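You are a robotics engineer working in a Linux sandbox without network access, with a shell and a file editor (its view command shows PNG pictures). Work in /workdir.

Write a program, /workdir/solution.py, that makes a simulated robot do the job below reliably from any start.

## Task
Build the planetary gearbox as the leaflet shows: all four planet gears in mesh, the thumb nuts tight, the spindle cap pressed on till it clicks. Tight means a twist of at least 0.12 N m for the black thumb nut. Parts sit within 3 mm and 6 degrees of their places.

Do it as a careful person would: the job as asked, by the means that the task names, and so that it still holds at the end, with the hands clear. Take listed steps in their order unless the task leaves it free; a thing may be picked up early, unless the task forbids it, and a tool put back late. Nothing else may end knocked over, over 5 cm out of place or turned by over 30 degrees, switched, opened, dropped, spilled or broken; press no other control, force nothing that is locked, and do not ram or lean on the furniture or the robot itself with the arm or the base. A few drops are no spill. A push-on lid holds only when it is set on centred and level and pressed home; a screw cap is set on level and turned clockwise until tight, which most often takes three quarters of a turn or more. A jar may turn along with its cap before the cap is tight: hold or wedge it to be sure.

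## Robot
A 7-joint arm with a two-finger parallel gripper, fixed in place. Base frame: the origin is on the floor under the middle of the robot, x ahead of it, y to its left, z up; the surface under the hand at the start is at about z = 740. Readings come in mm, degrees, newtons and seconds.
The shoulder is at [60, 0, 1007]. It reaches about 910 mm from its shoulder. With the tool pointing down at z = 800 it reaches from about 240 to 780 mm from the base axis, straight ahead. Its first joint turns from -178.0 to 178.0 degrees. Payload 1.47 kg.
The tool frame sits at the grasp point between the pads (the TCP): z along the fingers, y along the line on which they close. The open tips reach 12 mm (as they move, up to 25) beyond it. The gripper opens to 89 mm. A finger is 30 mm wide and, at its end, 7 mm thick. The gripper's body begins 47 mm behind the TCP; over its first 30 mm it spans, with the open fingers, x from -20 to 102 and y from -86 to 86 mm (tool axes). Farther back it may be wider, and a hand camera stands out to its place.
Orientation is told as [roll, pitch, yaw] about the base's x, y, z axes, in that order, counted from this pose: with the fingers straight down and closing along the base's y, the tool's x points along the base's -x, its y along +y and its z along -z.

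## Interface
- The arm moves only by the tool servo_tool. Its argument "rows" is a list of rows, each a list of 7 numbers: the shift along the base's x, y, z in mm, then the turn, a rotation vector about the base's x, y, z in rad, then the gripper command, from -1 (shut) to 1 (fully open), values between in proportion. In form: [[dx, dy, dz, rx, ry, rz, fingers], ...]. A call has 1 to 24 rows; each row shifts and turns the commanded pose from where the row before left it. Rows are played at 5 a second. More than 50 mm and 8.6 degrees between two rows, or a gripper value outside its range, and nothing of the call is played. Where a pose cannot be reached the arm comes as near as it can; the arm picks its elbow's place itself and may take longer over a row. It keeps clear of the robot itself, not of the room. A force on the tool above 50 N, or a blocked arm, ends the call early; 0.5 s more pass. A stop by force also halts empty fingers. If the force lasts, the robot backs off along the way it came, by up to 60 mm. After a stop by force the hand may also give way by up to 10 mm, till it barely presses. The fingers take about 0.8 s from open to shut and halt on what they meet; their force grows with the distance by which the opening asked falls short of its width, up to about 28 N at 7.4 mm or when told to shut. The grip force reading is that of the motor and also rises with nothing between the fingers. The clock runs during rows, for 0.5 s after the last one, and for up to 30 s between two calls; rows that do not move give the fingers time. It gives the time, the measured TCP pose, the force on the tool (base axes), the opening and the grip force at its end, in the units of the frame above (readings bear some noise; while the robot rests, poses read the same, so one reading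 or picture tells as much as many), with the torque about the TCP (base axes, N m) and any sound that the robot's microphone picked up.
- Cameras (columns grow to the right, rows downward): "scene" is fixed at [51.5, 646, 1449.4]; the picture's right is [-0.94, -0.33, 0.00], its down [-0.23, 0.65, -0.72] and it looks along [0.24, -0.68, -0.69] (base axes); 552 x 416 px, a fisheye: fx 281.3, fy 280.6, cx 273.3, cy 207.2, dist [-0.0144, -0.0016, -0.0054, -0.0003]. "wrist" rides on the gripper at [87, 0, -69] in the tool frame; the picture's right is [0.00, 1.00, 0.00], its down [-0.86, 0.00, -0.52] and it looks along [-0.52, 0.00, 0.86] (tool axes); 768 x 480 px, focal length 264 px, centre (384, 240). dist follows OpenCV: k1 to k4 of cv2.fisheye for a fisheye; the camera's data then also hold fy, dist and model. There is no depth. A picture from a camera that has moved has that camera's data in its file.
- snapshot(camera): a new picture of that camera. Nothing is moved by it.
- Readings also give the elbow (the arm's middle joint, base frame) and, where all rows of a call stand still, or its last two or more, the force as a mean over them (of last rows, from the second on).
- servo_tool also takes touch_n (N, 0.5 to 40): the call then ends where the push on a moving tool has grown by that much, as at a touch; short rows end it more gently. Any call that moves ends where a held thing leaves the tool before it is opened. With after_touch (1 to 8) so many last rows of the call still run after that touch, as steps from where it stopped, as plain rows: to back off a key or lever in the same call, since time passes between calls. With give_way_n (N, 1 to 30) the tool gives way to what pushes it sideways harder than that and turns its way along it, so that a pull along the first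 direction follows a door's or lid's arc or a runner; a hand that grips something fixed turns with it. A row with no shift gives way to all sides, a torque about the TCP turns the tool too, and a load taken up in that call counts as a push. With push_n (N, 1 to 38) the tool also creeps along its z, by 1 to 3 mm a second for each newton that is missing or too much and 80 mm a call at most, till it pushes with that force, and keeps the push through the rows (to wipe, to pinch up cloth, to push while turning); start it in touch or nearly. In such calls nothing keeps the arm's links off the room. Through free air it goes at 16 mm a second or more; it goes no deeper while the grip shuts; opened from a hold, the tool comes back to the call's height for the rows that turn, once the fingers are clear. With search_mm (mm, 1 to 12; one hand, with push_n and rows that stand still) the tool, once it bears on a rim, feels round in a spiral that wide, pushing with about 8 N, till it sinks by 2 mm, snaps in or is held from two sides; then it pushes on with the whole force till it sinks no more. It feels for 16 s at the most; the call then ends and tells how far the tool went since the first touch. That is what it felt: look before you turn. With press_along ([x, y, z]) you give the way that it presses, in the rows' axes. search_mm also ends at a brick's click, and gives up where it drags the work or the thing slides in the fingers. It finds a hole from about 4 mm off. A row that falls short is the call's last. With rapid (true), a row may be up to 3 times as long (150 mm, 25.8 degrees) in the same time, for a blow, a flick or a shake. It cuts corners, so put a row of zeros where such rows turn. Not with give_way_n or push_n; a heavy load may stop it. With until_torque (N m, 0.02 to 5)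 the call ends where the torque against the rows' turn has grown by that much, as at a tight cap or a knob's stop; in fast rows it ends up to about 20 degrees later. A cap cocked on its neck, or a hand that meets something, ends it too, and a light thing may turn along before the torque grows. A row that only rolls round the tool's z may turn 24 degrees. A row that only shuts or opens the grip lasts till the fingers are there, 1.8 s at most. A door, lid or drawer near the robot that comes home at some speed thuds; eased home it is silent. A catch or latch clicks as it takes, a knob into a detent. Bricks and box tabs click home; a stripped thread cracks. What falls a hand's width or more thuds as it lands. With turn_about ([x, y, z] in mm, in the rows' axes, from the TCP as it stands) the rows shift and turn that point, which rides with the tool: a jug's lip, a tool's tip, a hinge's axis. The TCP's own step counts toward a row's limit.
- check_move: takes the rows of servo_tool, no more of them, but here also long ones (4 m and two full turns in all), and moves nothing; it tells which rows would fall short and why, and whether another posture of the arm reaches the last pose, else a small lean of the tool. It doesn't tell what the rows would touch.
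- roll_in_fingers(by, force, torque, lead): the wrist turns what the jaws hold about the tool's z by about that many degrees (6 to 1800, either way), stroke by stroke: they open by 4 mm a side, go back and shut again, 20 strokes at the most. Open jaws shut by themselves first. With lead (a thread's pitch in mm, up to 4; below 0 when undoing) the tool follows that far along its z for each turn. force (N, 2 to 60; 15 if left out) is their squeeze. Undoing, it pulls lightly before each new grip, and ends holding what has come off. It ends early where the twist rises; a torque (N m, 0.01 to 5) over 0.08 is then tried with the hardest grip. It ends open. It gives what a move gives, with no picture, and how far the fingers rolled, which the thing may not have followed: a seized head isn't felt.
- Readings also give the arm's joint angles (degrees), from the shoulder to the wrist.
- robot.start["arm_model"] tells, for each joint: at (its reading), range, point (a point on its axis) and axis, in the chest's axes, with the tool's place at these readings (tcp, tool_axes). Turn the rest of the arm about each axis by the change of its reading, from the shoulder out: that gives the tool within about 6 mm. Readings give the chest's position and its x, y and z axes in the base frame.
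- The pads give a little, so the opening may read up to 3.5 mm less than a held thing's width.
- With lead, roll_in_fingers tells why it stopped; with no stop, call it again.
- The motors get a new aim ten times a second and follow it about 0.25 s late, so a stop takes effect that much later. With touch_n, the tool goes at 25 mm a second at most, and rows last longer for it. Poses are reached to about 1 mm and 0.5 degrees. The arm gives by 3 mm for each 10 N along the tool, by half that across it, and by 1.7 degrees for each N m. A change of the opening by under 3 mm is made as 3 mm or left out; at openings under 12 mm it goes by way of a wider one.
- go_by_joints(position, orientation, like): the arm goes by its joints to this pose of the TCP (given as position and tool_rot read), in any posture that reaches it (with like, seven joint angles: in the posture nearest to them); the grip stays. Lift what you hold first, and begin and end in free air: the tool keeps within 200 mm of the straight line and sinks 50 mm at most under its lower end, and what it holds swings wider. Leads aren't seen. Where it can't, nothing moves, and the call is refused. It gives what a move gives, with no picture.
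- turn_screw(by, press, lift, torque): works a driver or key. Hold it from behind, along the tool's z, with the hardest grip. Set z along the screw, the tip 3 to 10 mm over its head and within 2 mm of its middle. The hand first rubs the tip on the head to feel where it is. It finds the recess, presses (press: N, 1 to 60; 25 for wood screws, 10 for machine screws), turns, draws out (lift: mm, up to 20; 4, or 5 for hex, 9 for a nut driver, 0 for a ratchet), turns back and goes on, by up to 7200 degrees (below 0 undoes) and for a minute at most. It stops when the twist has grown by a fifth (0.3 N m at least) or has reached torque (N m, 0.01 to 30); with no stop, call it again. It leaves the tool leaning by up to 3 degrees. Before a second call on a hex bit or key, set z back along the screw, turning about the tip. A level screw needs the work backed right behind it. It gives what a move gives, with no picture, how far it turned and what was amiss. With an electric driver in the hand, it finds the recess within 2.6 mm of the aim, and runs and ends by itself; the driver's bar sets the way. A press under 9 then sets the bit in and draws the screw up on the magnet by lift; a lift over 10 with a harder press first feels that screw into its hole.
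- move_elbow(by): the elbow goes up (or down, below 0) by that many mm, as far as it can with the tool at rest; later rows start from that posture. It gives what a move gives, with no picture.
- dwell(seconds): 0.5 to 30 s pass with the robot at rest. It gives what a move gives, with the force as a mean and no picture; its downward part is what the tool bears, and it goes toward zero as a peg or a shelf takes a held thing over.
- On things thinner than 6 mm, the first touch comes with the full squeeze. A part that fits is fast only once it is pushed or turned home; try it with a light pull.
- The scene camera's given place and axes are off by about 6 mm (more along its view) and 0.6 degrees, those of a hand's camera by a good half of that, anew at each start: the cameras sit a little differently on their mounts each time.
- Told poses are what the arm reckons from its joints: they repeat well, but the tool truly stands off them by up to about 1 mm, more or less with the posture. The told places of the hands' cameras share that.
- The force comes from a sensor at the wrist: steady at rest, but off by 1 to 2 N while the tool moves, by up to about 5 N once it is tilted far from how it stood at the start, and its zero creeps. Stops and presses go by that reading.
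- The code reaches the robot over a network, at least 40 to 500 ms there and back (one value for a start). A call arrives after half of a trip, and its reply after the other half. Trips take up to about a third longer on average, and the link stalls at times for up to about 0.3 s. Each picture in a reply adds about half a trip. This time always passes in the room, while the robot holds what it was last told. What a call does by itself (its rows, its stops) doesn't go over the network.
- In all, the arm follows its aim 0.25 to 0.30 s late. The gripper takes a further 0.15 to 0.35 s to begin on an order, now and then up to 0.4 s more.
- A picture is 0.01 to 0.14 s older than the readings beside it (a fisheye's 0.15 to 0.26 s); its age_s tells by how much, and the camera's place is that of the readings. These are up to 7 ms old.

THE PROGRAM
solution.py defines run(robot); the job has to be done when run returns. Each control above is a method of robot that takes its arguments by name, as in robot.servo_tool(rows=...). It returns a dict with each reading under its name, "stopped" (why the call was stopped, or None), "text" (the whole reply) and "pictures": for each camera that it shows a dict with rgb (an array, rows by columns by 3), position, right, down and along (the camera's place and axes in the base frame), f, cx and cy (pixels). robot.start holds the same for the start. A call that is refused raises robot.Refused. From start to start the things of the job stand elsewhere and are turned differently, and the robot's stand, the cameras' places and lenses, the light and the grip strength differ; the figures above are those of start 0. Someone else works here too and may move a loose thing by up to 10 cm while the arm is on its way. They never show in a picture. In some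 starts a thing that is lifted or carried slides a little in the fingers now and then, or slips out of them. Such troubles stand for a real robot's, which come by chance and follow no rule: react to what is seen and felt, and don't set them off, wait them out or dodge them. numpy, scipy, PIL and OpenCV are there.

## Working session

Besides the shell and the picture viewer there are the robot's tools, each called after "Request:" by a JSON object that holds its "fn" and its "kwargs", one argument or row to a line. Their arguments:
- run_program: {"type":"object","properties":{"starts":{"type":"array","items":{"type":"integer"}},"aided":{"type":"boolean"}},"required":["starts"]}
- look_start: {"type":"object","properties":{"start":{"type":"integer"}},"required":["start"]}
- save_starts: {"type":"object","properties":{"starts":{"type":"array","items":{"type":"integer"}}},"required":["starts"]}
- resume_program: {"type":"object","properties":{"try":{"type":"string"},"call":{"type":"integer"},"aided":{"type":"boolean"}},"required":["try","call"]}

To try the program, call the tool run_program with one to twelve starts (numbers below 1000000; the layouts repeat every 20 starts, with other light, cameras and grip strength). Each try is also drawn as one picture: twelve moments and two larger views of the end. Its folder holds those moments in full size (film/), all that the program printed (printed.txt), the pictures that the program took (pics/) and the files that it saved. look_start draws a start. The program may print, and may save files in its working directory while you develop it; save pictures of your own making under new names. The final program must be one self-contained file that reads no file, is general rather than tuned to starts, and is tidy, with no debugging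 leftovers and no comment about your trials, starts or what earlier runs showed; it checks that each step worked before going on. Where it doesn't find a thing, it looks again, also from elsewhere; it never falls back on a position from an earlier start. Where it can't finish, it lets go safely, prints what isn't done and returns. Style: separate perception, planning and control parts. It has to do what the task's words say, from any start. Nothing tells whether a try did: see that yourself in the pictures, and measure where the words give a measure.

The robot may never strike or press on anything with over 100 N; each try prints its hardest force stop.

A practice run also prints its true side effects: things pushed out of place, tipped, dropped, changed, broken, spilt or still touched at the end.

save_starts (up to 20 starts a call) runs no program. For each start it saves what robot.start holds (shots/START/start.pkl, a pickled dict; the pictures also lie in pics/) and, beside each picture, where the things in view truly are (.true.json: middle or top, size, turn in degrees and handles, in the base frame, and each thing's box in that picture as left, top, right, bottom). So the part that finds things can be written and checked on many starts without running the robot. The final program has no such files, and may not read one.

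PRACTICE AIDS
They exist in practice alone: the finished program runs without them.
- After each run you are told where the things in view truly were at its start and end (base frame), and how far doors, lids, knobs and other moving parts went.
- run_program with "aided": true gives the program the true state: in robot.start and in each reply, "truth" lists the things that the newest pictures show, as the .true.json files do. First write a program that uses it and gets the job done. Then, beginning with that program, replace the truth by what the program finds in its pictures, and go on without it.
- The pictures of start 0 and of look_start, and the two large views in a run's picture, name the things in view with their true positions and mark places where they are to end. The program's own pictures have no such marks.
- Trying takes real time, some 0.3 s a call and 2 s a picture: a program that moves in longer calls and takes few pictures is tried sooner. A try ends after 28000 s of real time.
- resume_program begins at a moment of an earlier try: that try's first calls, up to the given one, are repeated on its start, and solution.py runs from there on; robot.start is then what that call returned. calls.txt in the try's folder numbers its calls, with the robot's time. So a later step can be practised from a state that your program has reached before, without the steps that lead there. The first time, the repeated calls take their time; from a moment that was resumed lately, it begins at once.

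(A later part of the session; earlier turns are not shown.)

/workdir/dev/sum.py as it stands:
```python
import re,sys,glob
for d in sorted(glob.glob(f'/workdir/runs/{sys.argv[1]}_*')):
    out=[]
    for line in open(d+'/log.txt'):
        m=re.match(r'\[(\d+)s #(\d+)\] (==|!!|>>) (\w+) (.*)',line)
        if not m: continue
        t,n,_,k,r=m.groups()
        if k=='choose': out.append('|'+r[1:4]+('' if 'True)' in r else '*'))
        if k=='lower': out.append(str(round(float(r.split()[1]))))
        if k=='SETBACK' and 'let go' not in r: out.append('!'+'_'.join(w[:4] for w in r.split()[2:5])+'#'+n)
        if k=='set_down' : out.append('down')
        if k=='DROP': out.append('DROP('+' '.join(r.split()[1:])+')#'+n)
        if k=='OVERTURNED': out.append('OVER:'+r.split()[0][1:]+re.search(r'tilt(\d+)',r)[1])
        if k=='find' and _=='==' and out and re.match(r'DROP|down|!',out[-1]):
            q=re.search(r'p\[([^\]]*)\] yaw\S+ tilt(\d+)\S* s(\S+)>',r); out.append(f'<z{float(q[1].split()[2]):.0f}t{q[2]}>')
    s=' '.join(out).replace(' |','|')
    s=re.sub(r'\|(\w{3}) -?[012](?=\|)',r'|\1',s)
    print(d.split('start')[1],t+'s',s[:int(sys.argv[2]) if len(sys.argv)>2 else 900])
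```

Request:
{"fn": "run_program", "kwargs": {
  "starts": [120,121,122,123,124,125,126,127,128,129,130,131]
}}

```text
start 120: the program ran to its end; ended at 823 s after 457 calls; force stops 0; side effects: none; picture: runs/024_start120/film.png
truly, at the start (base frame, mm): gearbox base middle [432.0, 303.0, 778.0], turned -39.0 degrees; thrust bearing middle [289.0, 366.0, 759.0], turned -35.0 degrees; planet carrier middle [375.0, 450.0, 761.0], turned -88.0 degrees; ring gear middle [217.0, 611.0, 768.0], turned 40.0 degrees; sun gear middle [237.0, 405.0, 770.0], turned -35.0 degrees; planet gear middle [121.0, 485.0, 760.0], turned -35.0 degrees; planet gear middle [179.0, 416.0, 760.0], turned -92.0 degrees; planet gear middle [476.0, 123.0, 756.0], turned -62.0 degrees; planet gear middle [583.0, 270.0, 756.0], turned -78.0 degrees; top bracket middle [708.0, 125.0, 753.0], turned -47.0 degrees; gearbox crank middle [623.0, 220.0, 765.0], turned -168.0 degrees; black thumb nut middle [557.0, 94.0, 756.0], turned 94.0 degrees; black thumb nut middle [588.0, 136.0, 756.0], turned 27.0 degrees; black thumb nut middle [593.0, 57.0, 756.0], turned -47.0 degrees; spindle cap middle [635.0, 11.0, 756.0], turned -47.0 degrees; gear board middle [257.0, 486.0, 750.0], turned -35.0 degrees
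truly, at the end (base frame, mm): gearbox base middle [433.0, 303.0, 778.0], turned -39.0 degrees; planet carrier middle [433.0, 303.0, 769.0], turned -128.0 degrees; ring gear middle [438.0, 309.0, 769.0], turned -39.0 degrees; planet gear middle [414.0, 318.0, 774.0], turned -146.0 degrees; planet gear middle [448.0, 322.0, 774.0], turned -117.0 degrees; planet gear middle [452.0, 288.0, 774.0], turned -115.0 degrees; planet gear middle [418.0, 284.0, 774.0], turned -56.0 degrees; top bracket middle [442.0, 314.0, 793.0], turned -39.0 degrees; gearbox crank middle [443.0, 294.0, 813.0], turned -39.0 degrees; black thumb nut middle [379.0, 311.0, 803.0], turned 57.0 degrees; black thumb nut middle [467.0, 345.0, 803.0], turned -32.0 degrees; black thumb nut middle [452.0, 252.0, 803.0], turned -87.0 degrees; spindle cap middle [433.0, 303.0, 813.0], turned -78.0 degrees; gearbox leaflet middle [653.0, 477.0, 873.0], turned -42.0 degrees; gear board middle [257.0, 486.0, 750.0], turned -35.0 degrees; cover board middle [635.0, 133.0, 744.0], turned -47.0 degrees
The gearbox is built.

start 121: the program ran to its end; ended at 892 s after 497 calls; force stops 0; side effects: none; picture: runs/024_start121/film.png
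truly, at the start (base frame, mm): gearbox base middle [546.0, 335.0, 778.0], turned -137.0 degrees; thrust bearing middle [390.0, 408.0, 759.0], turned -41.0 degrees; planet carrier middle [457.0, 540.0, 761.0], turned -23.0 degrees; ring gear middle [284.0, 643.0, 767.0], turned 77.0 degrees; sun gear middle [304.0, 460.0, 770.0], turned -110.0 degrees; planet gear middle [217.0, 531.0, 760.0], turned 35.0 degrees; planet gear middle [261.0, 489.0, 760.0], turned 142.0 degrees; planet gear middle [623.0, 133.0, 760.0], turned 142.0 degrees; planet gear middle [761.0, 11.0, 756.0], turned -152.0 degrees; top bracket middle [785.0, 177.0, 753.0], turned -37.0 degrees; gearbox crank middle [689.0, 270.0, 765.0], turned -37.0 degrees; black thumb nut middle [622.0, 255.0, 756.0], turned -65.0 degrees; black thumb nut middle [577.0, 217.0, 750.0], turned 102.0 degrees; black thumb nut middle [701.0, 71.0, 756.0], turned -146.0 degrees; spindle cap middle [734.0, 52.0, 756.0], turned -37.0 degrees; cover board middle [712.0, 171.0, 744.0], turned -37.0 degrees
truly, at the end (base frame, mm): gearbox base middle [547.0, 334.0, 778.0], turned -138.0 degrees; planet carrier middle [547.0, 334.0, 769.0], turned -138.0 degrees; ring gear middle [550.0, 342.0, 769.0], turned -17.0 degrees; planet gear middle [531.0, 352.0, 774.0], turned -62.0 degrees; planet gear middle [563.0, 317.0, 774.0], turned 91.0 degrees; planet gear middle [529.0, 318.0, 774.0], turned -91.0 degrees; top bracket middle [551.0, 347.0, 793.0], turned -17.0 degrees; gearbox crank middle [537.0, 325.0, 813.0], turned -137.0 degrees; black thumb nut middle [583.0, 294.0, 803.0], turned -116.0 degrees; black thumb nut middle [494.0, 322.0, 803.0], turned 105.0 degrees; black thumb nut middle [563.0, 386.0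, 803.0], turned -176.0 degrees; spindle cap middle [547.0, 334.0, 813.0], turned 5.0 degrees; gear board middle [370.0, 530.0, 750.0], turned -40.0 degrees
The gearbox is built.

start 122: the program ran to its end; ended at 961 s after 494 calls; force stops 0; side effects: none; picture: runs/024_start122/film.png
truly, at the start (base frame, mm): gearbox base middle [345.0, 288.0, 778.0], turned 93.0 degrees; planet carrier middle [247.0, 444.0, 761.0], turned -55.0 degrees; ring gear middle [161.0, 599.0, 768.0], turned 110.0 degrees; sun gear middle [157.0, 391.0, 770.0], turned -45.0 degrees; planet gear middle [436.0, 138.0, 760.0], turned -74.0 degrees; planet gear middle [465.0, 87.0, 760.0], turned 124.0 degrees; top bracket middle [619.0, 133.0, 753.0], turned -42.0 degrees; gearbox crank middle [551.0, 200.0, 765.0], turned -95.0 degrees; black thumb nut middle [483.0, 168.0, 756.0], turned 31.0 degrees; black thumb nut middle [525.0, 103.0, 756.0], turned 51.0 degrees; black thumb nut middle [511.0, 55.0, 756.0], turned -42.0 degrees; spindle cap middle [579.0, 17.0, 756.0], turned 178.0 degrees; cover board middle [546.0, 134.0, 744.0], turned -42.0 degrees
truly, at the end (base frame, mm): gearbox base middle [346.0, 288.0, 778.0], turned 93.0 degrees; planet carrier middle [346.0, 288.0, 769.0], turned -87.0 degrees; ring gear middle [338.0, 288.0, 769.0], turned 93.0 degrees; planet gear middle [370.0, 289.0, 774.0], turned -132.0 degrees; planet gear middle [347.0, 264.0, 774.0], turned 110.0 degrees; planet gear middle [322.0, 287.0, 774.0], turned 108.0 degrees; top bracket middle [353.0, 300.0, 793.0], turned -27.0 degrees; gearbox crank middle [345.0, 300.0, 813.0], turned 93.0 degrees; black thumb nut middle [292.0, 285.0, 803.0], turned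 -11.0 degrees; black thumb nut middle [376.0, 242.0, 803.0], turned -2.0 degrees; black thumb nut middle [371.0, 336.0, 803.0], turned -70.0 degrees; spindle cap middle [346.0, 288.0, 813.0], turned -97.0 degrees; gearbox leaflet middle [561.0, 521.0, 873.0], turned -51.0 degrees; gear board middle [191.0, 468.0, 750.0], turned -45.0 degrees; cover board middle [546.0, 134.0, 744.0], turned -42.0 degrees
The gearbox is built.

start 123: the program ran to its end; ended at 937 s after 471 calls; force stops 0; side effects: none; picture: runs/024_start123/film.png
truly, at the start (base frame, mm): gearbox base middle [460.0, 386.0, 778.0], turned -52.0 degrees; thrust bearing middle [272.0, 435.0, 759.0], turned -45.0 degrees; planet carrier middle [350.0, 476.0, 761.0], turned 168.0 degrees; ring gear middle [206.0, 687.0, 768.0], turned 57.0 degrees; sun gear middle [204.0, 523.0, 770.0], turned 82.0 degrees; planet gear middle [117.0, 551.0, 760.0], turned 67.0 degrees; planet gear middle [155.0, 496.0, 757.0], turned -118.0 degrees; planet gear middle [441.0, 212.0, 757.0], turned -137.0 degrees; top bracket middle [688.0, 201.0, 753.0], turned -45.0 degrees; gearbox crank middle [615.0, 331.0, 765.0], turned -77.0 degrees; black thumb nut middle [532.0, 309.0, 751.0], turned -139.0 degrees; black thumb nut middle [570.0, 219.0, 756.0], turned -45.0 degrees; black thumb nut middle [577.0, 127.0, 756.0], turned -45.0 degrees; spindle cap middle [612.0, 157.0, 756.0], turned 152.0 degrees; gear board middle [262.0, 559.0, 750.0], turned -45.0 degrees; gearbox leaflet middle [654.0, 530.0, 873.0], turned -49.0 degrees
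truly, at the end (base frame, mm): gearbox base middle [461.0, 386.0, 778.0], turned -52.0 degrees; planet carrier middle [461.0, 386.0, 769.0], turned 129.0 degrees; ring gear middle [454.0, 389.0, 769.0], turned 68.0 degrees; planet gear middle [446.0, 405.0, 774.0], turned 81.0 degrees; planet gear middle [442.0, 371.0, 774.0], turned -129.0 degrees; planet gear middle [480.0, 401.0, 774.0], turned 142.0 degrees; top bracket middle [449.0, 391.0, 793.0], turned 68.0 degrees; gearbox crank middle [470.0, 376.0, 813.0], turned -51.0 degrees; black thumb nut middle [469.0, 333.0, 803.0], turned -150.0 degrees; black thumb nut middle [504.0, 419.0, 803.0], turned -93.0 degrees; black thumb nut middle [411.0, 406.0, 803.0], turned -71.0 degrees; spindle cap middle [461.0, 386.0, 813.0], turned -108.0 degrees; cover board middle [615.0, 205.0, 744.0], turned -45.0 degrees; gear board middle [262.0, 559.0, 750.0], turned -45.0 degrees; gearbox leaflet middle [654.0, 530.0, 873.0], turned -49.0 degrees
The gearbox is built.

start 124: the program ran to its end; ended at 945 s after 473 calls; force stops 0; side effects: none; picture: runs/024_start124/film.png
truly, at the start (base frame, mm): gearbox base middle [483.0, 216.0, 778.0], turned -63.0 degrees; thrust bearing middle [333.0, 279.0, 759.0], turned -47.0 degrees; planet carrier middle [398.0, 327.0, 761.0], turned 57.0 degrees; ring gear middle [294.0, 512.0, 768.0], turned 135.0 degrees; sun gear middle [262.0, 322.0, 770.0], turned -29.0 degrees; planet gear middle [175.0, 450.0, 756.0], turned -57.0 degrees; planet gear middle [245.0, 372.0, 760.0], turned -47.0 degrees; planet gear middle [744.0, -32.0, 760.0], turned -55.0 degrees; planet gear middle [554.0, 115.0, 760.0], turned -67.0 degrees; top bracket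 middle [746.0, 72.0, 753.0], turned -41.0 degrees; gearbox crank middle [674.0, 167.0, 765.0], turned -77.0 degrees; black thumb nut middle [600.0, 166.0, 756.0], turned -103.0 degrees; black thumb nut middle [626.0, 81.0, 756.0], turned -41.0 degrees; black thumb nut middle [640.0, -10.0, 756.0], turned -41.0 degrees; spindle cap middle [687.0, -50.0, 756.0], turned -41.0 degrees; gear board middle [325.0, 403.0, 750.0], turned -47.0 degrees
truly, at the end (base frame, mm): gearbox base middle [484.0, 215.0, 778.0], turned -63.0 degrees; planet carrier middle [484.0, 216.0, 769.0], turned 28.0 degrees; ring gear middle [484.0, 207.0, 769.0], turned 177.0 degrees; planet gear middle [495.0, 194.0, 774.0], turned -168.0 degrees; planet gear middle [473.0, 237.0, 774.0], turned -20.0 degrees; planet gear middle [463.0, 204.0, 774.0], turned -17.0 degrees; planet gear middle [505.0, 227.0, 774.0], turned -49.0 degrees; top bracket middle [496.0, 221.0, 793.0], turned -63.0 degrees; gearbox crank middle [490.0, 204.0, 813.0], turned -62.0 degrees; black thumb nut middle [532.0, 240.0, 803.0], turned -162.0 degrees; black thumb nut middle [438.0, 245.0, 803.0], turned -83.0 degrees; black thumb nut middle [481.0, 161.0, 803.0], turned -85.0 degrees; spindle cap middle [484.0, 215.0, 813.0], turned 62.0 degrees; gear board middle [325.0, 403.0, 750.0], turned -47.0 degrees; cover board middle [672.0, 71.0, 744.0], turned -41.0 degrees; gearbox leaflet middle [687.0, 467.0, 873.0], turned -56.0 degrees
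The gearbox is built.

start 125: the program ran to its end; ended at 872 s after 451 calls; force stops 0; side effects: none; picture: runs/024_start125/film.png
truly, at the start (base frame, mm): gearbox base middle [403.0, 269.0, 778.0], turned -15.0 degrees; thrust bearing middle [221.0, 314.0, 759.0], turned -40.0 degrees; planet carrier middle [286.0, 367.0, 761.0], turned 157.0 degrees; ring gear middle [140.0, 526.0, 768.0], turned -74.0 degrees; sun gear middle [172.0, 357.0, 770.0], turned -40.0 degrees; planet gear middle [75.0, 436.0, 760.0], turned -40.0 degrees; planet gear middle [123.0, 396.0, 760.0], turned -40.0 degrees; planet gear middle [579.0, 64.0, 760.0], turned -66.0 degrees; planet gear middle [642.0, 29.0, 760.0], turned -103.0 degrees; top bracket middle [667.0, 108.0, 753.0], turned -34.0 degrees; gearbox crank middle [591.0, 167.0, 765.0], turned -75.0 degrees; black thumb nut middle [459.0, 61.0, 756.0], turned 12.0 degrees; black thumb nut middle [515.0, 26.0, 756.0], turned -52.0 degrees; black thumb nut middle [571.0, 15.0, 756.0], turned -34.0 degrees; spindle cap middle [623.0, -20.0, 756.0], turned -34.0 degrees; cover board middle [594.0, 99.0, 744.0], turned -34.0 degrees
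truly, at the end (base frame, mm): gearbox base middle [404.0, 268.0, 778.0], turned -15.0 degrees; planet carrier middle [404.0, 268.0, 769.0], turned 164.0 degrees; ring gear middle [410.0, 262.0, 769.0], turned -135.0 degrees; planet gear middle [427.0, 262.0, 774.0], turned -151.0 degrees; planet gear middle [381.0, 274.0, 774.0], turned -150.0 degrees; planet gear middle [410.0, 291.0, 774.0], turned -2.0 degrees; planet gear middle [397.0, 245.0, 774.0], turned -30.0 degrees; top bracket middle [407.0, 282.0, 793.0], turned -15.0 degrees; gearbox crank middle [416.0, 265.0, 813.0], turned -16.0 degrees; black thumb nut middle [418.0, 320.0, 803.0], turned -33.0 degrees; black thumb nut middle [352.0, 254.0, 803.0], turned -96.0 degrees; black thumb nut middle [442.0, 230.0, 803.0], turned -88.0 degrees; spindle cap middle [404.0, 268.0, 813.0], turned -29.0 degrees; gearbox leaflet middle [616.0, 456.0, 873.0], turned -39.0 degrees; cover board middle [594.0, 99.0, 744.0], turned -34.0 degrees; gear board middle [199.0, 436.0, 750.0], turned -40.0 degrees
The gearbox is built.

start 126: the program ran to its end; ended at 952 s after 491 calls; force stops 0; side effects: none; picture: runs/024_start126/film.png
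truly, at the start (base frame, mm): gearbox base middle [504.0, 303.0, 778.0], turned -79.0 degrees; thrust bearing middle [338.0, 359.0, 759.0], turned -41.0 degrees; planet carrier middle [434.0, 459.0, 761.0], turned -157.0 degrees; ring gear middle [320.0, 570.0, 768.0], turned -53.0 degrees; sun gear middle [291.0, 404.0, 770.0], turned -41.0 degrees; planet gear middle [195.0, 484.0, 760.0], turned -41.0 degrees; planet gear middle [235.0, 433.0, 760.0], turned 130.0 degrees; planet gear middle [564.0, 87.0, 751.0], turned 104.0 degrees; planet gear middle [631.0, 115.0, 760.0], turned 140.0 degrees; top bracket middle [768.0, 137.0, 753.0], turned -43.0 degrees; gearbox crank middle [700.0, 255.0, 765.0], turned -133.0 degrees; black thumb nut middle [587.0, 160.0, 756.0], turned -85.0 degrees; black thumb nut middle [718.0, 74.0, 756.0], turned 37.0 degrees; black thumb nut middle [660.0, 60.0, 756.0], turned -43.0 degrees; spindle cap middle [705.0, 18.0, 756.0], turned -43.0 degrees
truly, at the end (base frame, mm): gearbox base middle [505.0, 303.0, 778.0], turned -79.0 degrees; planet carrier middle [505.0, 303.0, 769.0], turned -169.0 degrees; ring gear middle [513.0, 305.0, 769.0], turned -79.0 degrees; planet gear middle [528.0, 308.0, 774.0], turned -93.0 degrees; planet gear middle [500.0, 327.0, 774.0], turned -153.0 degrees; planet gear middle [481.0, 299.0, 774.0], turned 146.0 degrees; top bracket middle [496.0, 313.0, 793.0], turned 41.0 degrees; gearbox crank middle [507.0, 290.0, 813.0], turned -79.0 degrees; black thumb nut middle [487.0, 252.0, 803.0], turned -20.0 degrees; black thumb nut middle [469.0, 344.0, 803.0], turned -72.0 degrees; spindle cap middle [505.0, 303.0, 813.0], turned 46.0 degrees; gear board middle [319.0, 482.0, 750.0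], turned -41.0 degrees; cover board middle [695.0, 139.0, 744.0], turned -43.0 degrees
truly, parts that move: brown mailer front wall turns from 90 (shut) to 0 (open) degrees: 0 at the start, 0 to 0 on the way, 0 at the end; brown mailer left front ear turns from 90 (shut) to 0 (open) degrees: -0 at the start, -0 to -0 on the way, -0 at the end
The gearbox is built.

start 127: the program ran to its end; ended at 1688 s after 1040 calls; force stops 0; side effects: none; picture: runs/024_start127/film.png
truly, at the start (base frame, mm): gearbox base middle [406.0, -99.0, 778.0], turned 84.0 degrees; thrust bearing middle [342.0, 50.0, 759.0], turned -86.0 degrees; planet carrier middle [483.0, 24.0, 760.0], turned 76.0 degrees; ring gear middle [519.0, 262.0, 766.0], turned -162.0 degrees; sun gear middle [320.0, 104.0, 770.0], turned -67.0 degrees; planet gear middle [347.0, 280.0, 757.0], turned 82.0 degrees; planet gear middle [313.0, 159.0, 760.0], turned -116.0 degrees; planet gear middle [298.0, -224.0, 752.0], turned 96.0 degrees; planet gear middle [355.0, -276.0, 760.0], turned 151.0 degrees; top bracket middle [489.0, -381.0, 753.0], turned -90.0 degrees; gearbox crank middle [485.0, -257.0, 765.0], turned 121.0 degrees; black thumb nut middle [414.0, -209.0, 756.0], turned -127.0 degrees; black thumb nut middle [323.0, -420.0, 751.0], turned -41.0 degrees; black thumb nut middle [362.0, -365.0, 756.0], turned 85.0 degrees; spindle cap middle [391.0, -422.0, 756.0], turned -27.0 degrees; cover board middle [440.0, -327.0, 744.0], turned -90.0 degrees
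truly, at the end (base frame, mm): gearbox base middle [405.0, -103.0, 778.0], turned 84.0 degrees; planet carrier middle [405.0, -103.0, 769.0], turned -7.0 degrees; ring gear middle [408.0, -110.0, 769.0], turned -156.0 degrees; planet gear middle [402.0, -127.0, 775.0], turned -110.0 degrees; planet gear middle [429.0, -105.0, 774.0], turned -170.0 degrees; top bracket middle [413.0, -92.0, 793.0], turned -36.0 degrees; gearbox crank middle [406.0, -90.0, 813.0], turned 84.0 degrees; black thumb nut middle [351.0, -97.0, 803.0], turned 176.0 degrees; black thumb nut middle [436.0, -59.0, 803.0], turned -143.0 degrees; black thumb nut middle [427.0, -152.0, 803.0], turned 50.0 degrees; spindle cap middle [405.0, -103.0, 813.0], turned -49.0 degrees; gearbox leaflet middle [710.0, -83.0, 873.0], turned -87.0 degrees; cover board middle [440.0, -327.0, 744.0], turned -90.0 degrees; gear board middle [415.0, 151.0, 750.0], turned -86.0 degrees
The gearbox is built.

start 128: the program ran to its end; ended at 989 s after 534 calls; force stops 0; side effects: none; picture: runs/024_start128/film.png
truly, at the start (base frame, mm): gearbox base middle [441.0, -41.0, 778.0], turned 85.0 degrees; thrust bearing middle [328.0, 111.0, 759.0], turned -94.0 degrees; planet carrier middle [464.0, 171.0, 761.0], turned 76.0 degrees; ring gear middle [444.0, 319.0, 768.0], turned -21.0 degrees; sun gear middle [335.0, 176.0, 770.0], turned -94.0 degrees; planet gear middle [343.0, 300.0, 760.0], turned -94.0 degrees; planet gear middle [338.0, 239.0, 760.0], turned -94.0 degrees; planet gear middle [386.0, -155.0, 757.0], turned 167.0 degrees; planet gear middle [336.0, -176.0, 760.0], turned -86.0 degrees; top bracket middle [478.0, -345.0, 753.0], turned -90.0 degrees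; gearbox crank middle [513.0, -230.0, 765.0], turned 46.0 degrees; black thumb nut middle [436.0, -166.0, 756.0], turned -128.0 degrees; black thumb nut middle [307.0, -223.0, 752.0], turned 90.0 degrees; black thumb nut middle [388.0, -342.0, 756.0], turned 163.0 degrees; spindle cap middle [348.0, -380.0, 756.0], turned -90.0 degrees; gear board middle [415.0, 199.0, 750.0], turned -94.0 degrees
truly, at the end (base frame, mm): gearbox base middle [441.0, -41.0, 778.0], turned 84.0 degrees; planet carrier middle [441.0, -41.0, 769.0], turned 85.0 degrees; ring gear middle [446.0, -34.0, 769.0], turned -36.0 degrees; sun gear middle [441.0, -42.0, 784.0], turned -155.0 degrees; planet gear middle [465.0, -44.0, 774.0], turned -141.0 degrees; planet gear middle [439.0, -65.0, 774.0], turned 158.0 degrees; planet gear middle [444.0, -17.0, 774.0], turned -113.0 degrees; planet gear middle [418.0, -39.0, 774.0], turned -54.0 degrees; top bracket middle [449.0, -30.0, 793.0], turned -36.0 degrees; gearbox crank middle [443.0, -29.0, 813.0], turned 85.0 degrees; black thumb nut middle [387.0, -36.0, 803.0], turned 171.0 degrees; black thumb nut middle [473.0, 2.0, 803.0], turned 123.0 degrees; black thumb nut middle [463.0, -91.0, 803.0], turned 130.0 degrees; spindle cap middle [441.0, -41.0, 813.0], turned -113.0 degrees; gearbox leaflet middle [705.0, -107.0, 873.0], turned -94.0 degrees; cover board middle [430.0, -290.0, 744.0], turned -90.0 degrees
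The gearbox is built.

start 129: the program ran to its end; ended at 430 s after 253 calls; force stops 0; side effects: none; picture: runs/024_start129/film.png
truly, at the start (base frame, mm): gearbox base middle [324.0, -365.0, 778.0], turned -54.0 degrees; thrust bearing middle [323.0, -164.0, 759.0], turned -139.0 degrees; planet carrier middle [388.0, -193.0, 761.0], turned -145.0 degrees; ring gear middle [550.0, -148.0, 768.0], turned -58.0 degrees; sun gear middle [374.0, -123.0, 770.0], turned -139.0 degrees; planet gear middle [500.0, -18.0, 757.0], turned -108.0 degrees; planet gear middle [406.0, -41.0, 757.0], turned -155.0 degrees; planet gear middle [197.0, -466.0, 760.0], turned -46.0 degrees; planet gear middle [76.0, -435.0, 760.0], turned -136.0 degrees; top bracket middle [100.0, -593.0, 753.0], turned -136.0 degrees; gearbox crank middle [175.0, -528.0, 765.0], turned 33.0 degrees; black thumb nut middle [117.0, -409.0, 756.0], turned 42.0 degrees; black thumb nut middle [-3.0, -576.0, 756.0], turned -114.0 degrees; black thumb nut middle [29.0, -479.0, 756.0], turned -136.0 degrees; spindle cap middle [-15.0, -522.0, 756.0], turned -136.0 degrees; cover board middle [106.0, -519.0, 744.0], turned -136.0 degrees
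truly, at the end (base frame, mm): gearbox base middle [324.0, -365.0, 778.0], turned -54.0 degrees; thrust bearing middle [323.0, -164.0, 759.0], turned -139.0 degrees; planet carrier middle [388.0, -193.0, 761.0], turned -145.0 degrees; ring gear middle [550.0, -148.0, 768.0], turned -58.0 degrees; sun gear middle [374.0, -123.0, 770.0], turned -139.0 degrees; planet gear middle [500.0, -18.0, 757.0], turned -108.0 degrees; planet gear middle [406.0, -41.0, 757.0], turned -155.0 degrees; planet gear middle [197.0, -466.0, 760.0], turned -46.0 degrees; planet gear middle [76.0, -435.0, 760.0], turned -136.0 degrees; top bracket middle [100.0, -593.0, 753.0], turned -136.0 degrees; gearbox crank middle [175.0, -528.0, 765.0], turned 33.0 degrees; black thumb nut middle [117.0, -409.0, 756.0], turned 42.0 degrees; black thumb nut middle [-3.0, -576.0, 756.0], turned -114.0 degrees; black thumb nut middle [29.0, -479.0, 756.0], turned -136.0 degrees; spindle cap middle [-15.0, -522.0, 756.0], turned -136.0 degrees; cover board middle [106.0, -519.0, 744.0], turned -136.0 degrees
Stopped: a nut is nowhere to be seen. Not fitted: bearing, carrier, ring, sun, planet, planet, planet, planet, bracket, nut, nut, nut, crank, cap.

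start 130: the program ran to its end; ended at 961 s after 532 calls; force stops 0; side effects: none; picture: runs/024_start130/film.png
truly, at the start (base frame, mm): gearbox base middle [549.0, 305.0, 778.0], turned -38.0 degrees; thrust bearing middle [327.0, 384.0, 759.0], turned -48.0 degrees; planet carrier middle [448.0, 448.0, 760.0], turned -65.0 degrees; ring gear middle [293.0, 629.0, 768.0], turned 102.0 degrees; sun gear middle [331.0, 306.0, 761.0], turned 80.0 degrees; planet gear middle [193.0, 504.0, 760.0], turned -4.0 degrees; planet gear middle [213.0, 557.0, 760.0], turned 58.0 degrees; planet gear middle [612.0, 134.0, 760.0], turned -175.0 degrees; planet gear middle [558.0, 62.0, 752.0], turned -52.0 degrees; top bracket middle [759.0, 130.0, 753.0], turned -45.0 degrees; gearbox crank middle [652.0, 200.0, 765.0], turned -111.0 degrees; black thumb nut middle [580.0, 189.0, 756.0], turned -147.0 degrees; black thumb nut middle [709.0, -33.0, 749.0], turned -156.0 degrees; black thumb nut middle [648.0, 57.0, 756.0], turned -45.0 degrees; spindle cap middle [719.0, 35.0, 756.0], turned -49.0 degrees; gear board middle [323.0, 508.0, 750.0], turned -48.0 degrees
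truly, at the end (base frame, mm): gearbox base middle [549.0, 304.0, 778.0], turned -37.0 degrees; planet carrier middle [549.0, 304.0, 769.0], turned 52.0 degrees; ring gear middle [541.0, 306.0, 769.0], turned 83.0 degrees; planet gear middle [534.0, 286.0, 774.0], turned -22.0 degrees; planet gear middle [530.0, 319.0, 774.0], turned 128.0 degrees; planet gear middle [564.0, 323.0, 774.0], turned 159.0 degrees; top bracket middle [558.0, 315.0, 793.0], turned -37.0 degrees; gearbox crank middle [560.0, 297.0, 813.0], turned -37.0 degrees; black thumb nut middle [582.0, 347.0, 803.0], turned 164.0 degrees; black thumb nut middle [570.0, 255.0, 803.0], turned -118.0 degrees; black thumb nut middle [496.0, 311.0, 803.0], turned -84.0 degrees; spindle cap middle [549.0, 304.0, 813.0], turned -70.0 degrees; cover board middle [686.0, 135.0, 744.0], turned -45.0 degrees; gear board middle [323.0, 508.0, 750.0], turned -48.0 degrees
The gearbox is built.

start 131: the program ran to its end; ended at 734 s after 392 calls; force stops 0; side effects: none; picture: runs/024_start131/film.png
truly, at the start (base frame, mm): gearbox base middle [509.0, 338.0, 778.0], turned 137.0 degrees; thrust bearing middle [326.0, 356.0, 759.0], turned -50.0 degrees; planet carrier middle [364.0, 438.0, 761.0], turned 134.0 degrees; ring gear middle [323.0, 550.0, 768.0], turned -50.0 degrees; sun gear middle [285.0, 407.0, 770.0], turned -50.0 degrees; planet gear middle [190.0, 541.0, 757.0], turned 55.0 degrees; planet gear middle [240.0, 432.0, 760.0], turned 92.0 degrees; planet gear middle [546.0, 182.0, 757.0], turned 29.0 degrees; planet gear middle [588.0, 69.0, 756.0], turned 92.0 degrees; top bracket middle [764.0, 132.0, 753.0], turned -45.0 degrees; gearbox crank middle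 [683.0, 237.0, 765.0], turned -45.0 degrees; black thumb nut middle [630.0, 29.0, 749.0], turned 25.0 degrees; black thumb nut middle [646.0, 151.0, 756.0], turned -45.0 degrees; black thumb nut middle [741.0, 30.0, 756.0], turned 156.0 degrees; spindle cap middle [702.0, 59.0, 756.0], turned -153.0 degrees; gear board middle [325.0, 480.0, 750.0], turned -50.0 degrees
truly, at the end (base frame, mm): gearbox base middle [509.0, 338.0, 778.0], turned 137.0 degrees; planet carrier middle [509.0, 338.0, 769.0], turned 46.0 degrees; ring gear middle [517.0, 336.0, 769.0], turned -103.0 degrees; sun gear middle [509.0, 338.0, 784.0], turned -44.0 degrees; planet gear middle [493.0, 321.0, 774.0], turned 32.0 degrees; planet gear middle [527.0, 322.0, 774.0], turned 3.0 degrees; planet gear middle [526.0, 355.0, 774.0], turned 63.0 degrees; planet gear middle [492.0, 355.0, 774.0], turned 62.0 degrees; top bracket middle [506.0, 351.0, 793.0], turned 18.0 degrees; gearbox crank middle [683.0, 237.0, 765.0], turned -45.0 degrees; black thumb nut middle [630.0, 29.0, 749.0], turned 25.0 degrees; black thumb nut middle [646.0, 151.0, 756.0], turned -45.0 degrees; black thumb nut middle [741.0, 30.0, 756.0], turned 156.0 degrees; spindle cap middle [702.0, 59.0, 756.0], turned -153.0 degrees; cover board middle [691.0, 137.0, 744.0], turned -45.0 degrees
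Stopped: a bracket is nowhere to be seen. Not fitted: bracket, nut, nut, nut, crank, cap.
```

```bash
cd /workdir; python dev/sum.py 024 520; grep -E "==|!!|>>" runs/024_start129/log.txt | cut -c1-170 | head -40; grep -E "==|!!|>>" runs/024_start131/log.txt | sed -n '/choose (bracket/,$p' | cut -c1-220 | head -32
```

```text
120 817s |bea|car|rin|sun|pla|pla|pla|pla 12 -1|bra|nut 5|nut 6|nut 5|cra 8 6 -1|cap 2
121 887s |bea|car|rin|sun|pla|pla|pla|pla* down <z749t0>|pla|bra|nut 5|nut 6|nut 5|cra 7 -1|cap 2
122 955s |bea 63 -1|car|rin|sun|pla|pla|pla|pla|bra|nut 5|nut 6|nut 5|cra 8 8 8 8 7 -1|cap 2
123 930s |bea|car|rin|sun|pla|pla|pla|pla|bra|nut 5|nut 5|nut* down <z750t0>|nut 6|cra 8 6 -1|cap 2
124 938s |bea 15 0|car|rin|sun|pla|pla|pla|pla|bra|nut 5|nut 5|nut 5|cra|cap 2
125 866s |bea 14 1|car|rin|sun|pla|pla|pla|pla|bra|nut 5|nut 5|nut 5|cra 8 -1|cap 2
126 945s |bea|car !is_no_long#95 <z749t0>|car|rin|sun !slip_out_of#138 <z749t0>|sun|pla|pla|pla|pla !slip_out_of#212 <z749t0>|pla|bra 15 -1|nut 6|nut 5|nut 5|cra|cap 1
127 1683s |bea|car|rin 50 0|sun|pla|pla 13 13 14 13 13 13 13 13 13 13 13 13 !coul_not_be#190 down <z749t0>|pla|pla|pla* down <z749t0>|pla|bra|nut 5|nut 5|nut 7|cra 7 7 7 7 7 7 7 7 7 7 7 7 7 7 7 7 7 7 7 7 7 7 7 7 7 7 7 7 7 7 7 7 !coul_not_be#579 down <z749t0>|cra 7 7 7 8 7 8 7 7 7 7 7 7 7 7 7 7 8 8 7 7 7 8 7 7 7 7 7 8 7 7 7 7 !coul_not_be#671 down <z749t0>|cra 8 7 7 7 7 7 7 7 7 7 7 7 7 7 7 7 7 8 7 7 7 7 7 7 7 7 7 7 7 7 7 7 7 7 7 7 7 7 7 7 7 7 7 7 7 7 7 7 !did_not_go#800 down <z749t0>|cra 8 8 7 7 7 7 7 7 7 7 7 7 7 7 7 7 7 7 7 
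128 983s |bea|car|rin|sun|pla|pla|pla|pla|bra 7 7 6 -1|nut 5|nut !did_not_get#292 <z749t0>|nut 5|nut* down !slip_out_of#376 <z761t88>|nut* down <z761t90>|nut* down <z749t0>|nut 6|cra 8 8 8 8 8 8 -1|cap 2
129 416s 
130 956s |bea|car|rin|sun|pla|pla|pla|pla* down <z749t0>|pla !slip_out_of#208 <z754t90>|pla* down <z749t0>|pla|bra|nut 5|nut 5|nut !slip_out_of#405 <z749t0>|nut 5|cra !slip_out_of#485 <z749t0>|cra|cap 1
131 722s |bea|car|rin|sun|pla|pla|pla|pla|bra 6 -2 !has_left_its#218 <z798t88>|bra !is_no_long#286
[13s #8] == draw_overview ()  ([[104.0, -519.0], [447.0, -164.0]], 4) cpu1.0
[13s #8] >> find (base)
[21s #12] == inspect (base, [ 320.69 -365.97]) -> <base p[ 322.51 -366.28  739.61] yaw-53.9 tilt0.5 s0.73>  cpu3.4
[21s #12] == find  -> <base p[ 322.51 -366.28  739.61] yaw-53.9 tilt0.5 s0.73>  cpu3.8
[41s #22] == draw_overview ()  ([[107.0, -520.0], [448.0, -162.0]], 4) cpu1.0
[41s #22] == find_base ()  (<base p[ 324.35 -365.55  740.  ] yaw-53.6 tilt0.0 s0.78>, array([-1.61, -0.05,  0.3 ]), array([ 0.  , -0.  , -0.34])) cpu7.2
[41s #22] >> find (bracket)
[56s #27] == inspect (bracket, [  90.46 -583.02]) -> <bracket p[  90.69 -583.3   748.52] yaw103.7 tilt0.5 s0.78>  cpu0.8
[56s #27] == find  -> <bracket p[  90.69 -583.3   748.52] yaw103.7 tilt0.5 s0.78>  cpu1.6
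[56s #27] >> find (crank)
[62s #31] == inspect (crank, [ 164.46 -535.02]) -> <crank p[ 164.31 -535.54  749.22] yaw33.4 tilt0.3 s0.76>  cpu1.6
[62s #31] == find  -> <crank p[ 164.31 -535.54  749.22] yaw33.4 tilt0.3 s0.76>  cpu2.7
[62s #31] >> find (cap)
[69s #35] == inspect (cap, [ -17.54 -523.02]) -> <cap p[ -15.46 -522.77  749.78] yaw5.9 tilt0.1 s0.76>  cpu0.8
[69s #35] == find  -> <cap p[ -15.46 -522.77  749.78] yaw5.9 tilt0.1 s0.76>  cpu1.0
[69s #35] >> find (nut)
[74s #39] == inspect (nut, [  -5.54 -577.02]) -> None  cpu1.6
[80s #43] == inspect (nut, [ 114.46 -409.02]) -> <nut p[ 117.02 -409.32  748.57] yaw-0.8 tilt0.1 s0.78>  cpu1.0
[80s #43] == find  -> <nut p[ 117.02 -409.32  748.57] yaw-0.8 tilt0.1 s0.78>  cpu2.8
[80s #43] >> find (nut)
[87s #47] == inspect (nut, [  -5.54 -577.02]) -> None  cpu1.6
[93s #51] == inspect (nut, [  26.46 -479.02]) -> <nut p[  29.44 -479.86  748.48] yaw10.5 tilt0.1 s0.77>  cpu0.9
[93s #51] == find  -> <nut p[  29.44 -479.86  748.48] yaw10.5 tilt0.1 s0.77>  cpu2.7
[93s #51] >> find (nut)
[98s #55] == inspect (nut, [  -5.54 -577.02]) -> None  cpu1.8
[104s #59] == inspect (nut, [-191.54 -531.02]) -> None  cpu1.7
[114s #65] == inspect (nut, [  25.94 -310.86]) -> None  cpu1.6
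[123s #71] == inspect (nut, [-152.56 -478.86]) -> None  cpu1.5
[132s #77] == inspect (nut, [ -89.56 -414.36]) -> None  cpu1.5
[140s #81] == inspect (nut, [ 105.44 -220.86]) -> None  cpu1.4
[150s #87] == inspect (nut, [ 238.94 -364.86]) -> None  cpu1.3
[159s #93] == inspect (nut, [-140.56 -486.36]) -> None  cpu1.5
[169s #99] == inspect (nut, [   9.44 -328.86]) -> None  cpu1.5
[176s #103] == inspect (nut, [ 346.94 -244.86]) -> None  cpu1.3
[187s #109] == inspect (nut, [-124.06 -460.86]) -> None  cpu1.5
[197s #115] == inspect (nut, [ 139.94 -658.86]) -> None  cpu1.6
[204s #119] == inspect (nut, [ 304.94 -466.86]) -> None  cpu1.8
[212s #125] == inspect (nut, [ 408.44 -310.86]) -> None  cpu1.5
[222s #131] == inspect (nut, [ 315.44 -460.86]) -> None  cpu1.7
[229s #135] == inspect (nut, [ 159.44 -624.36]) -> None  cpu1.4
[366s #197] == choose (bracket) -> (<bracket p[754.14 121.47 749.2 ] yaw74.8 tilt0.1 s0.72>, <grip w19 c0.0 lean0 p[ 0.  35.  26.4]>, True)  cpu0.3
[370s #199] == seen bracket [-0.1 -0.  -1.3] [-0.  -0.  -0.1] s0.67
[377s #204] == check_held  -> True p[34.7  0.1 27. ] axis[-0.  -0.1] yaw-90.1 s0.62 cpu0.0
[384s #207] == check_held  -> True p[34.7  0.  27. ] axis[-0.   0.1] yaw-90.0 s0.74 cpu0.0
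[384s #207] == check_built  -> True [('base', [508.8, 337.1], 137.6, 0.74), ('carrier', [508.8, 337.3], -2.8, 0.67), ('sun', [508.9, 337.6], -1.6, 0.62)] cpu0.2
[388s #209] == lower  -> 5.55  cpu0.0
[392s #211] == lower  -> -1.75  cpu0.0
[395s #214] == check_built  -> True [('base', [508.5, 337.0], 137.6, 0.74), ('carrier', [508.4, 337.3], -2.5, 0.69), ('sun', [509.0, 337.4], -5.0, 0.71)] cpu0.1
[395s #214] == seen bracket [ 0.3 -0.3 -2.7] [-0.3  0.4  0.1] s0.74
[400s #218] == inspect (bracket, [508.51 336.95 792.55]) -> None  cpu1.2
[400s #218] !! SETBACK the bracket has left its place
[400s #218] >> find (bracket, [508.51 336.95 792.55])
[407s #224] == inspect (bracket, [443.51 265.95]) -> None  cpu5.1
[417s #228] == inspect (bracket, [466.01 408.45]) -> None  cpu5.5
[429s #234] == inspect (bracket, [467.51 268.95]) -> None  cpu6.2
[441s #240] == inspect (bracket, [440.51 295.95]) -> None  cpu6.2
[451s #244] == inspect (bracket, [338.51 205.95]) -> None  cpu0.4
[470s #254] == inspect (bracket, [643.01 370.95]) -> <bracket p[670.32 374.56 798.31] yaw38.9 tilt88.3 s0.49>  cpu9.3
[481s #258] == inspect (bracket, [473.51 610.95]) -> None  cpu4.6
[494s #264] == inspect (bracket, [760.01 274.95]) -> None  cpu5.0
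[507s #270] == inspect (bracket, [190.01 348.45]) -> None  cpu0.4
[515s #276] == inspect (bracket, [188.51 370.95]) -> None  cpu0.4
[524s #282] == inspect (bracket, [688.01 307.95]) -> None  cpu5.1
[531s #284] == find  -> <bracket p[670.32 374.56 798.31] yaw38.9 tilt88.3 s0.49>  cpu50.3
[531s #284] == choose (bracket) -> (<bracket p[670.32 374.56 798.31] yaw38.9 tilt88.3 s0.49>, <grip w19 c24.7 lean30 p[ 33.  -19.   30.5]>, True)  cpu0.1
[536s #286] == seen bracket [-0.5  0.5  0.3] [-0.2  0.2  0.2] s0.23
[536s #286] !! SETBACK the bracket is no longer where it was
[536s #286] >> find (bracket, [667.47 372.12 798.42])
[544s #292] == inspect (bracket, [761.47 275.62]) -> None  cpu5.0
[567s #302] == inspect (bracket, [650.47 359.62]) -> None  cpu9.4
[577s #306] == inspect (bracket, [443.47 260.62]) -> None  cpu0.4
[585s #312] == inspect (bracket, [726.97 275.62]) -> None  cpu5.2
```

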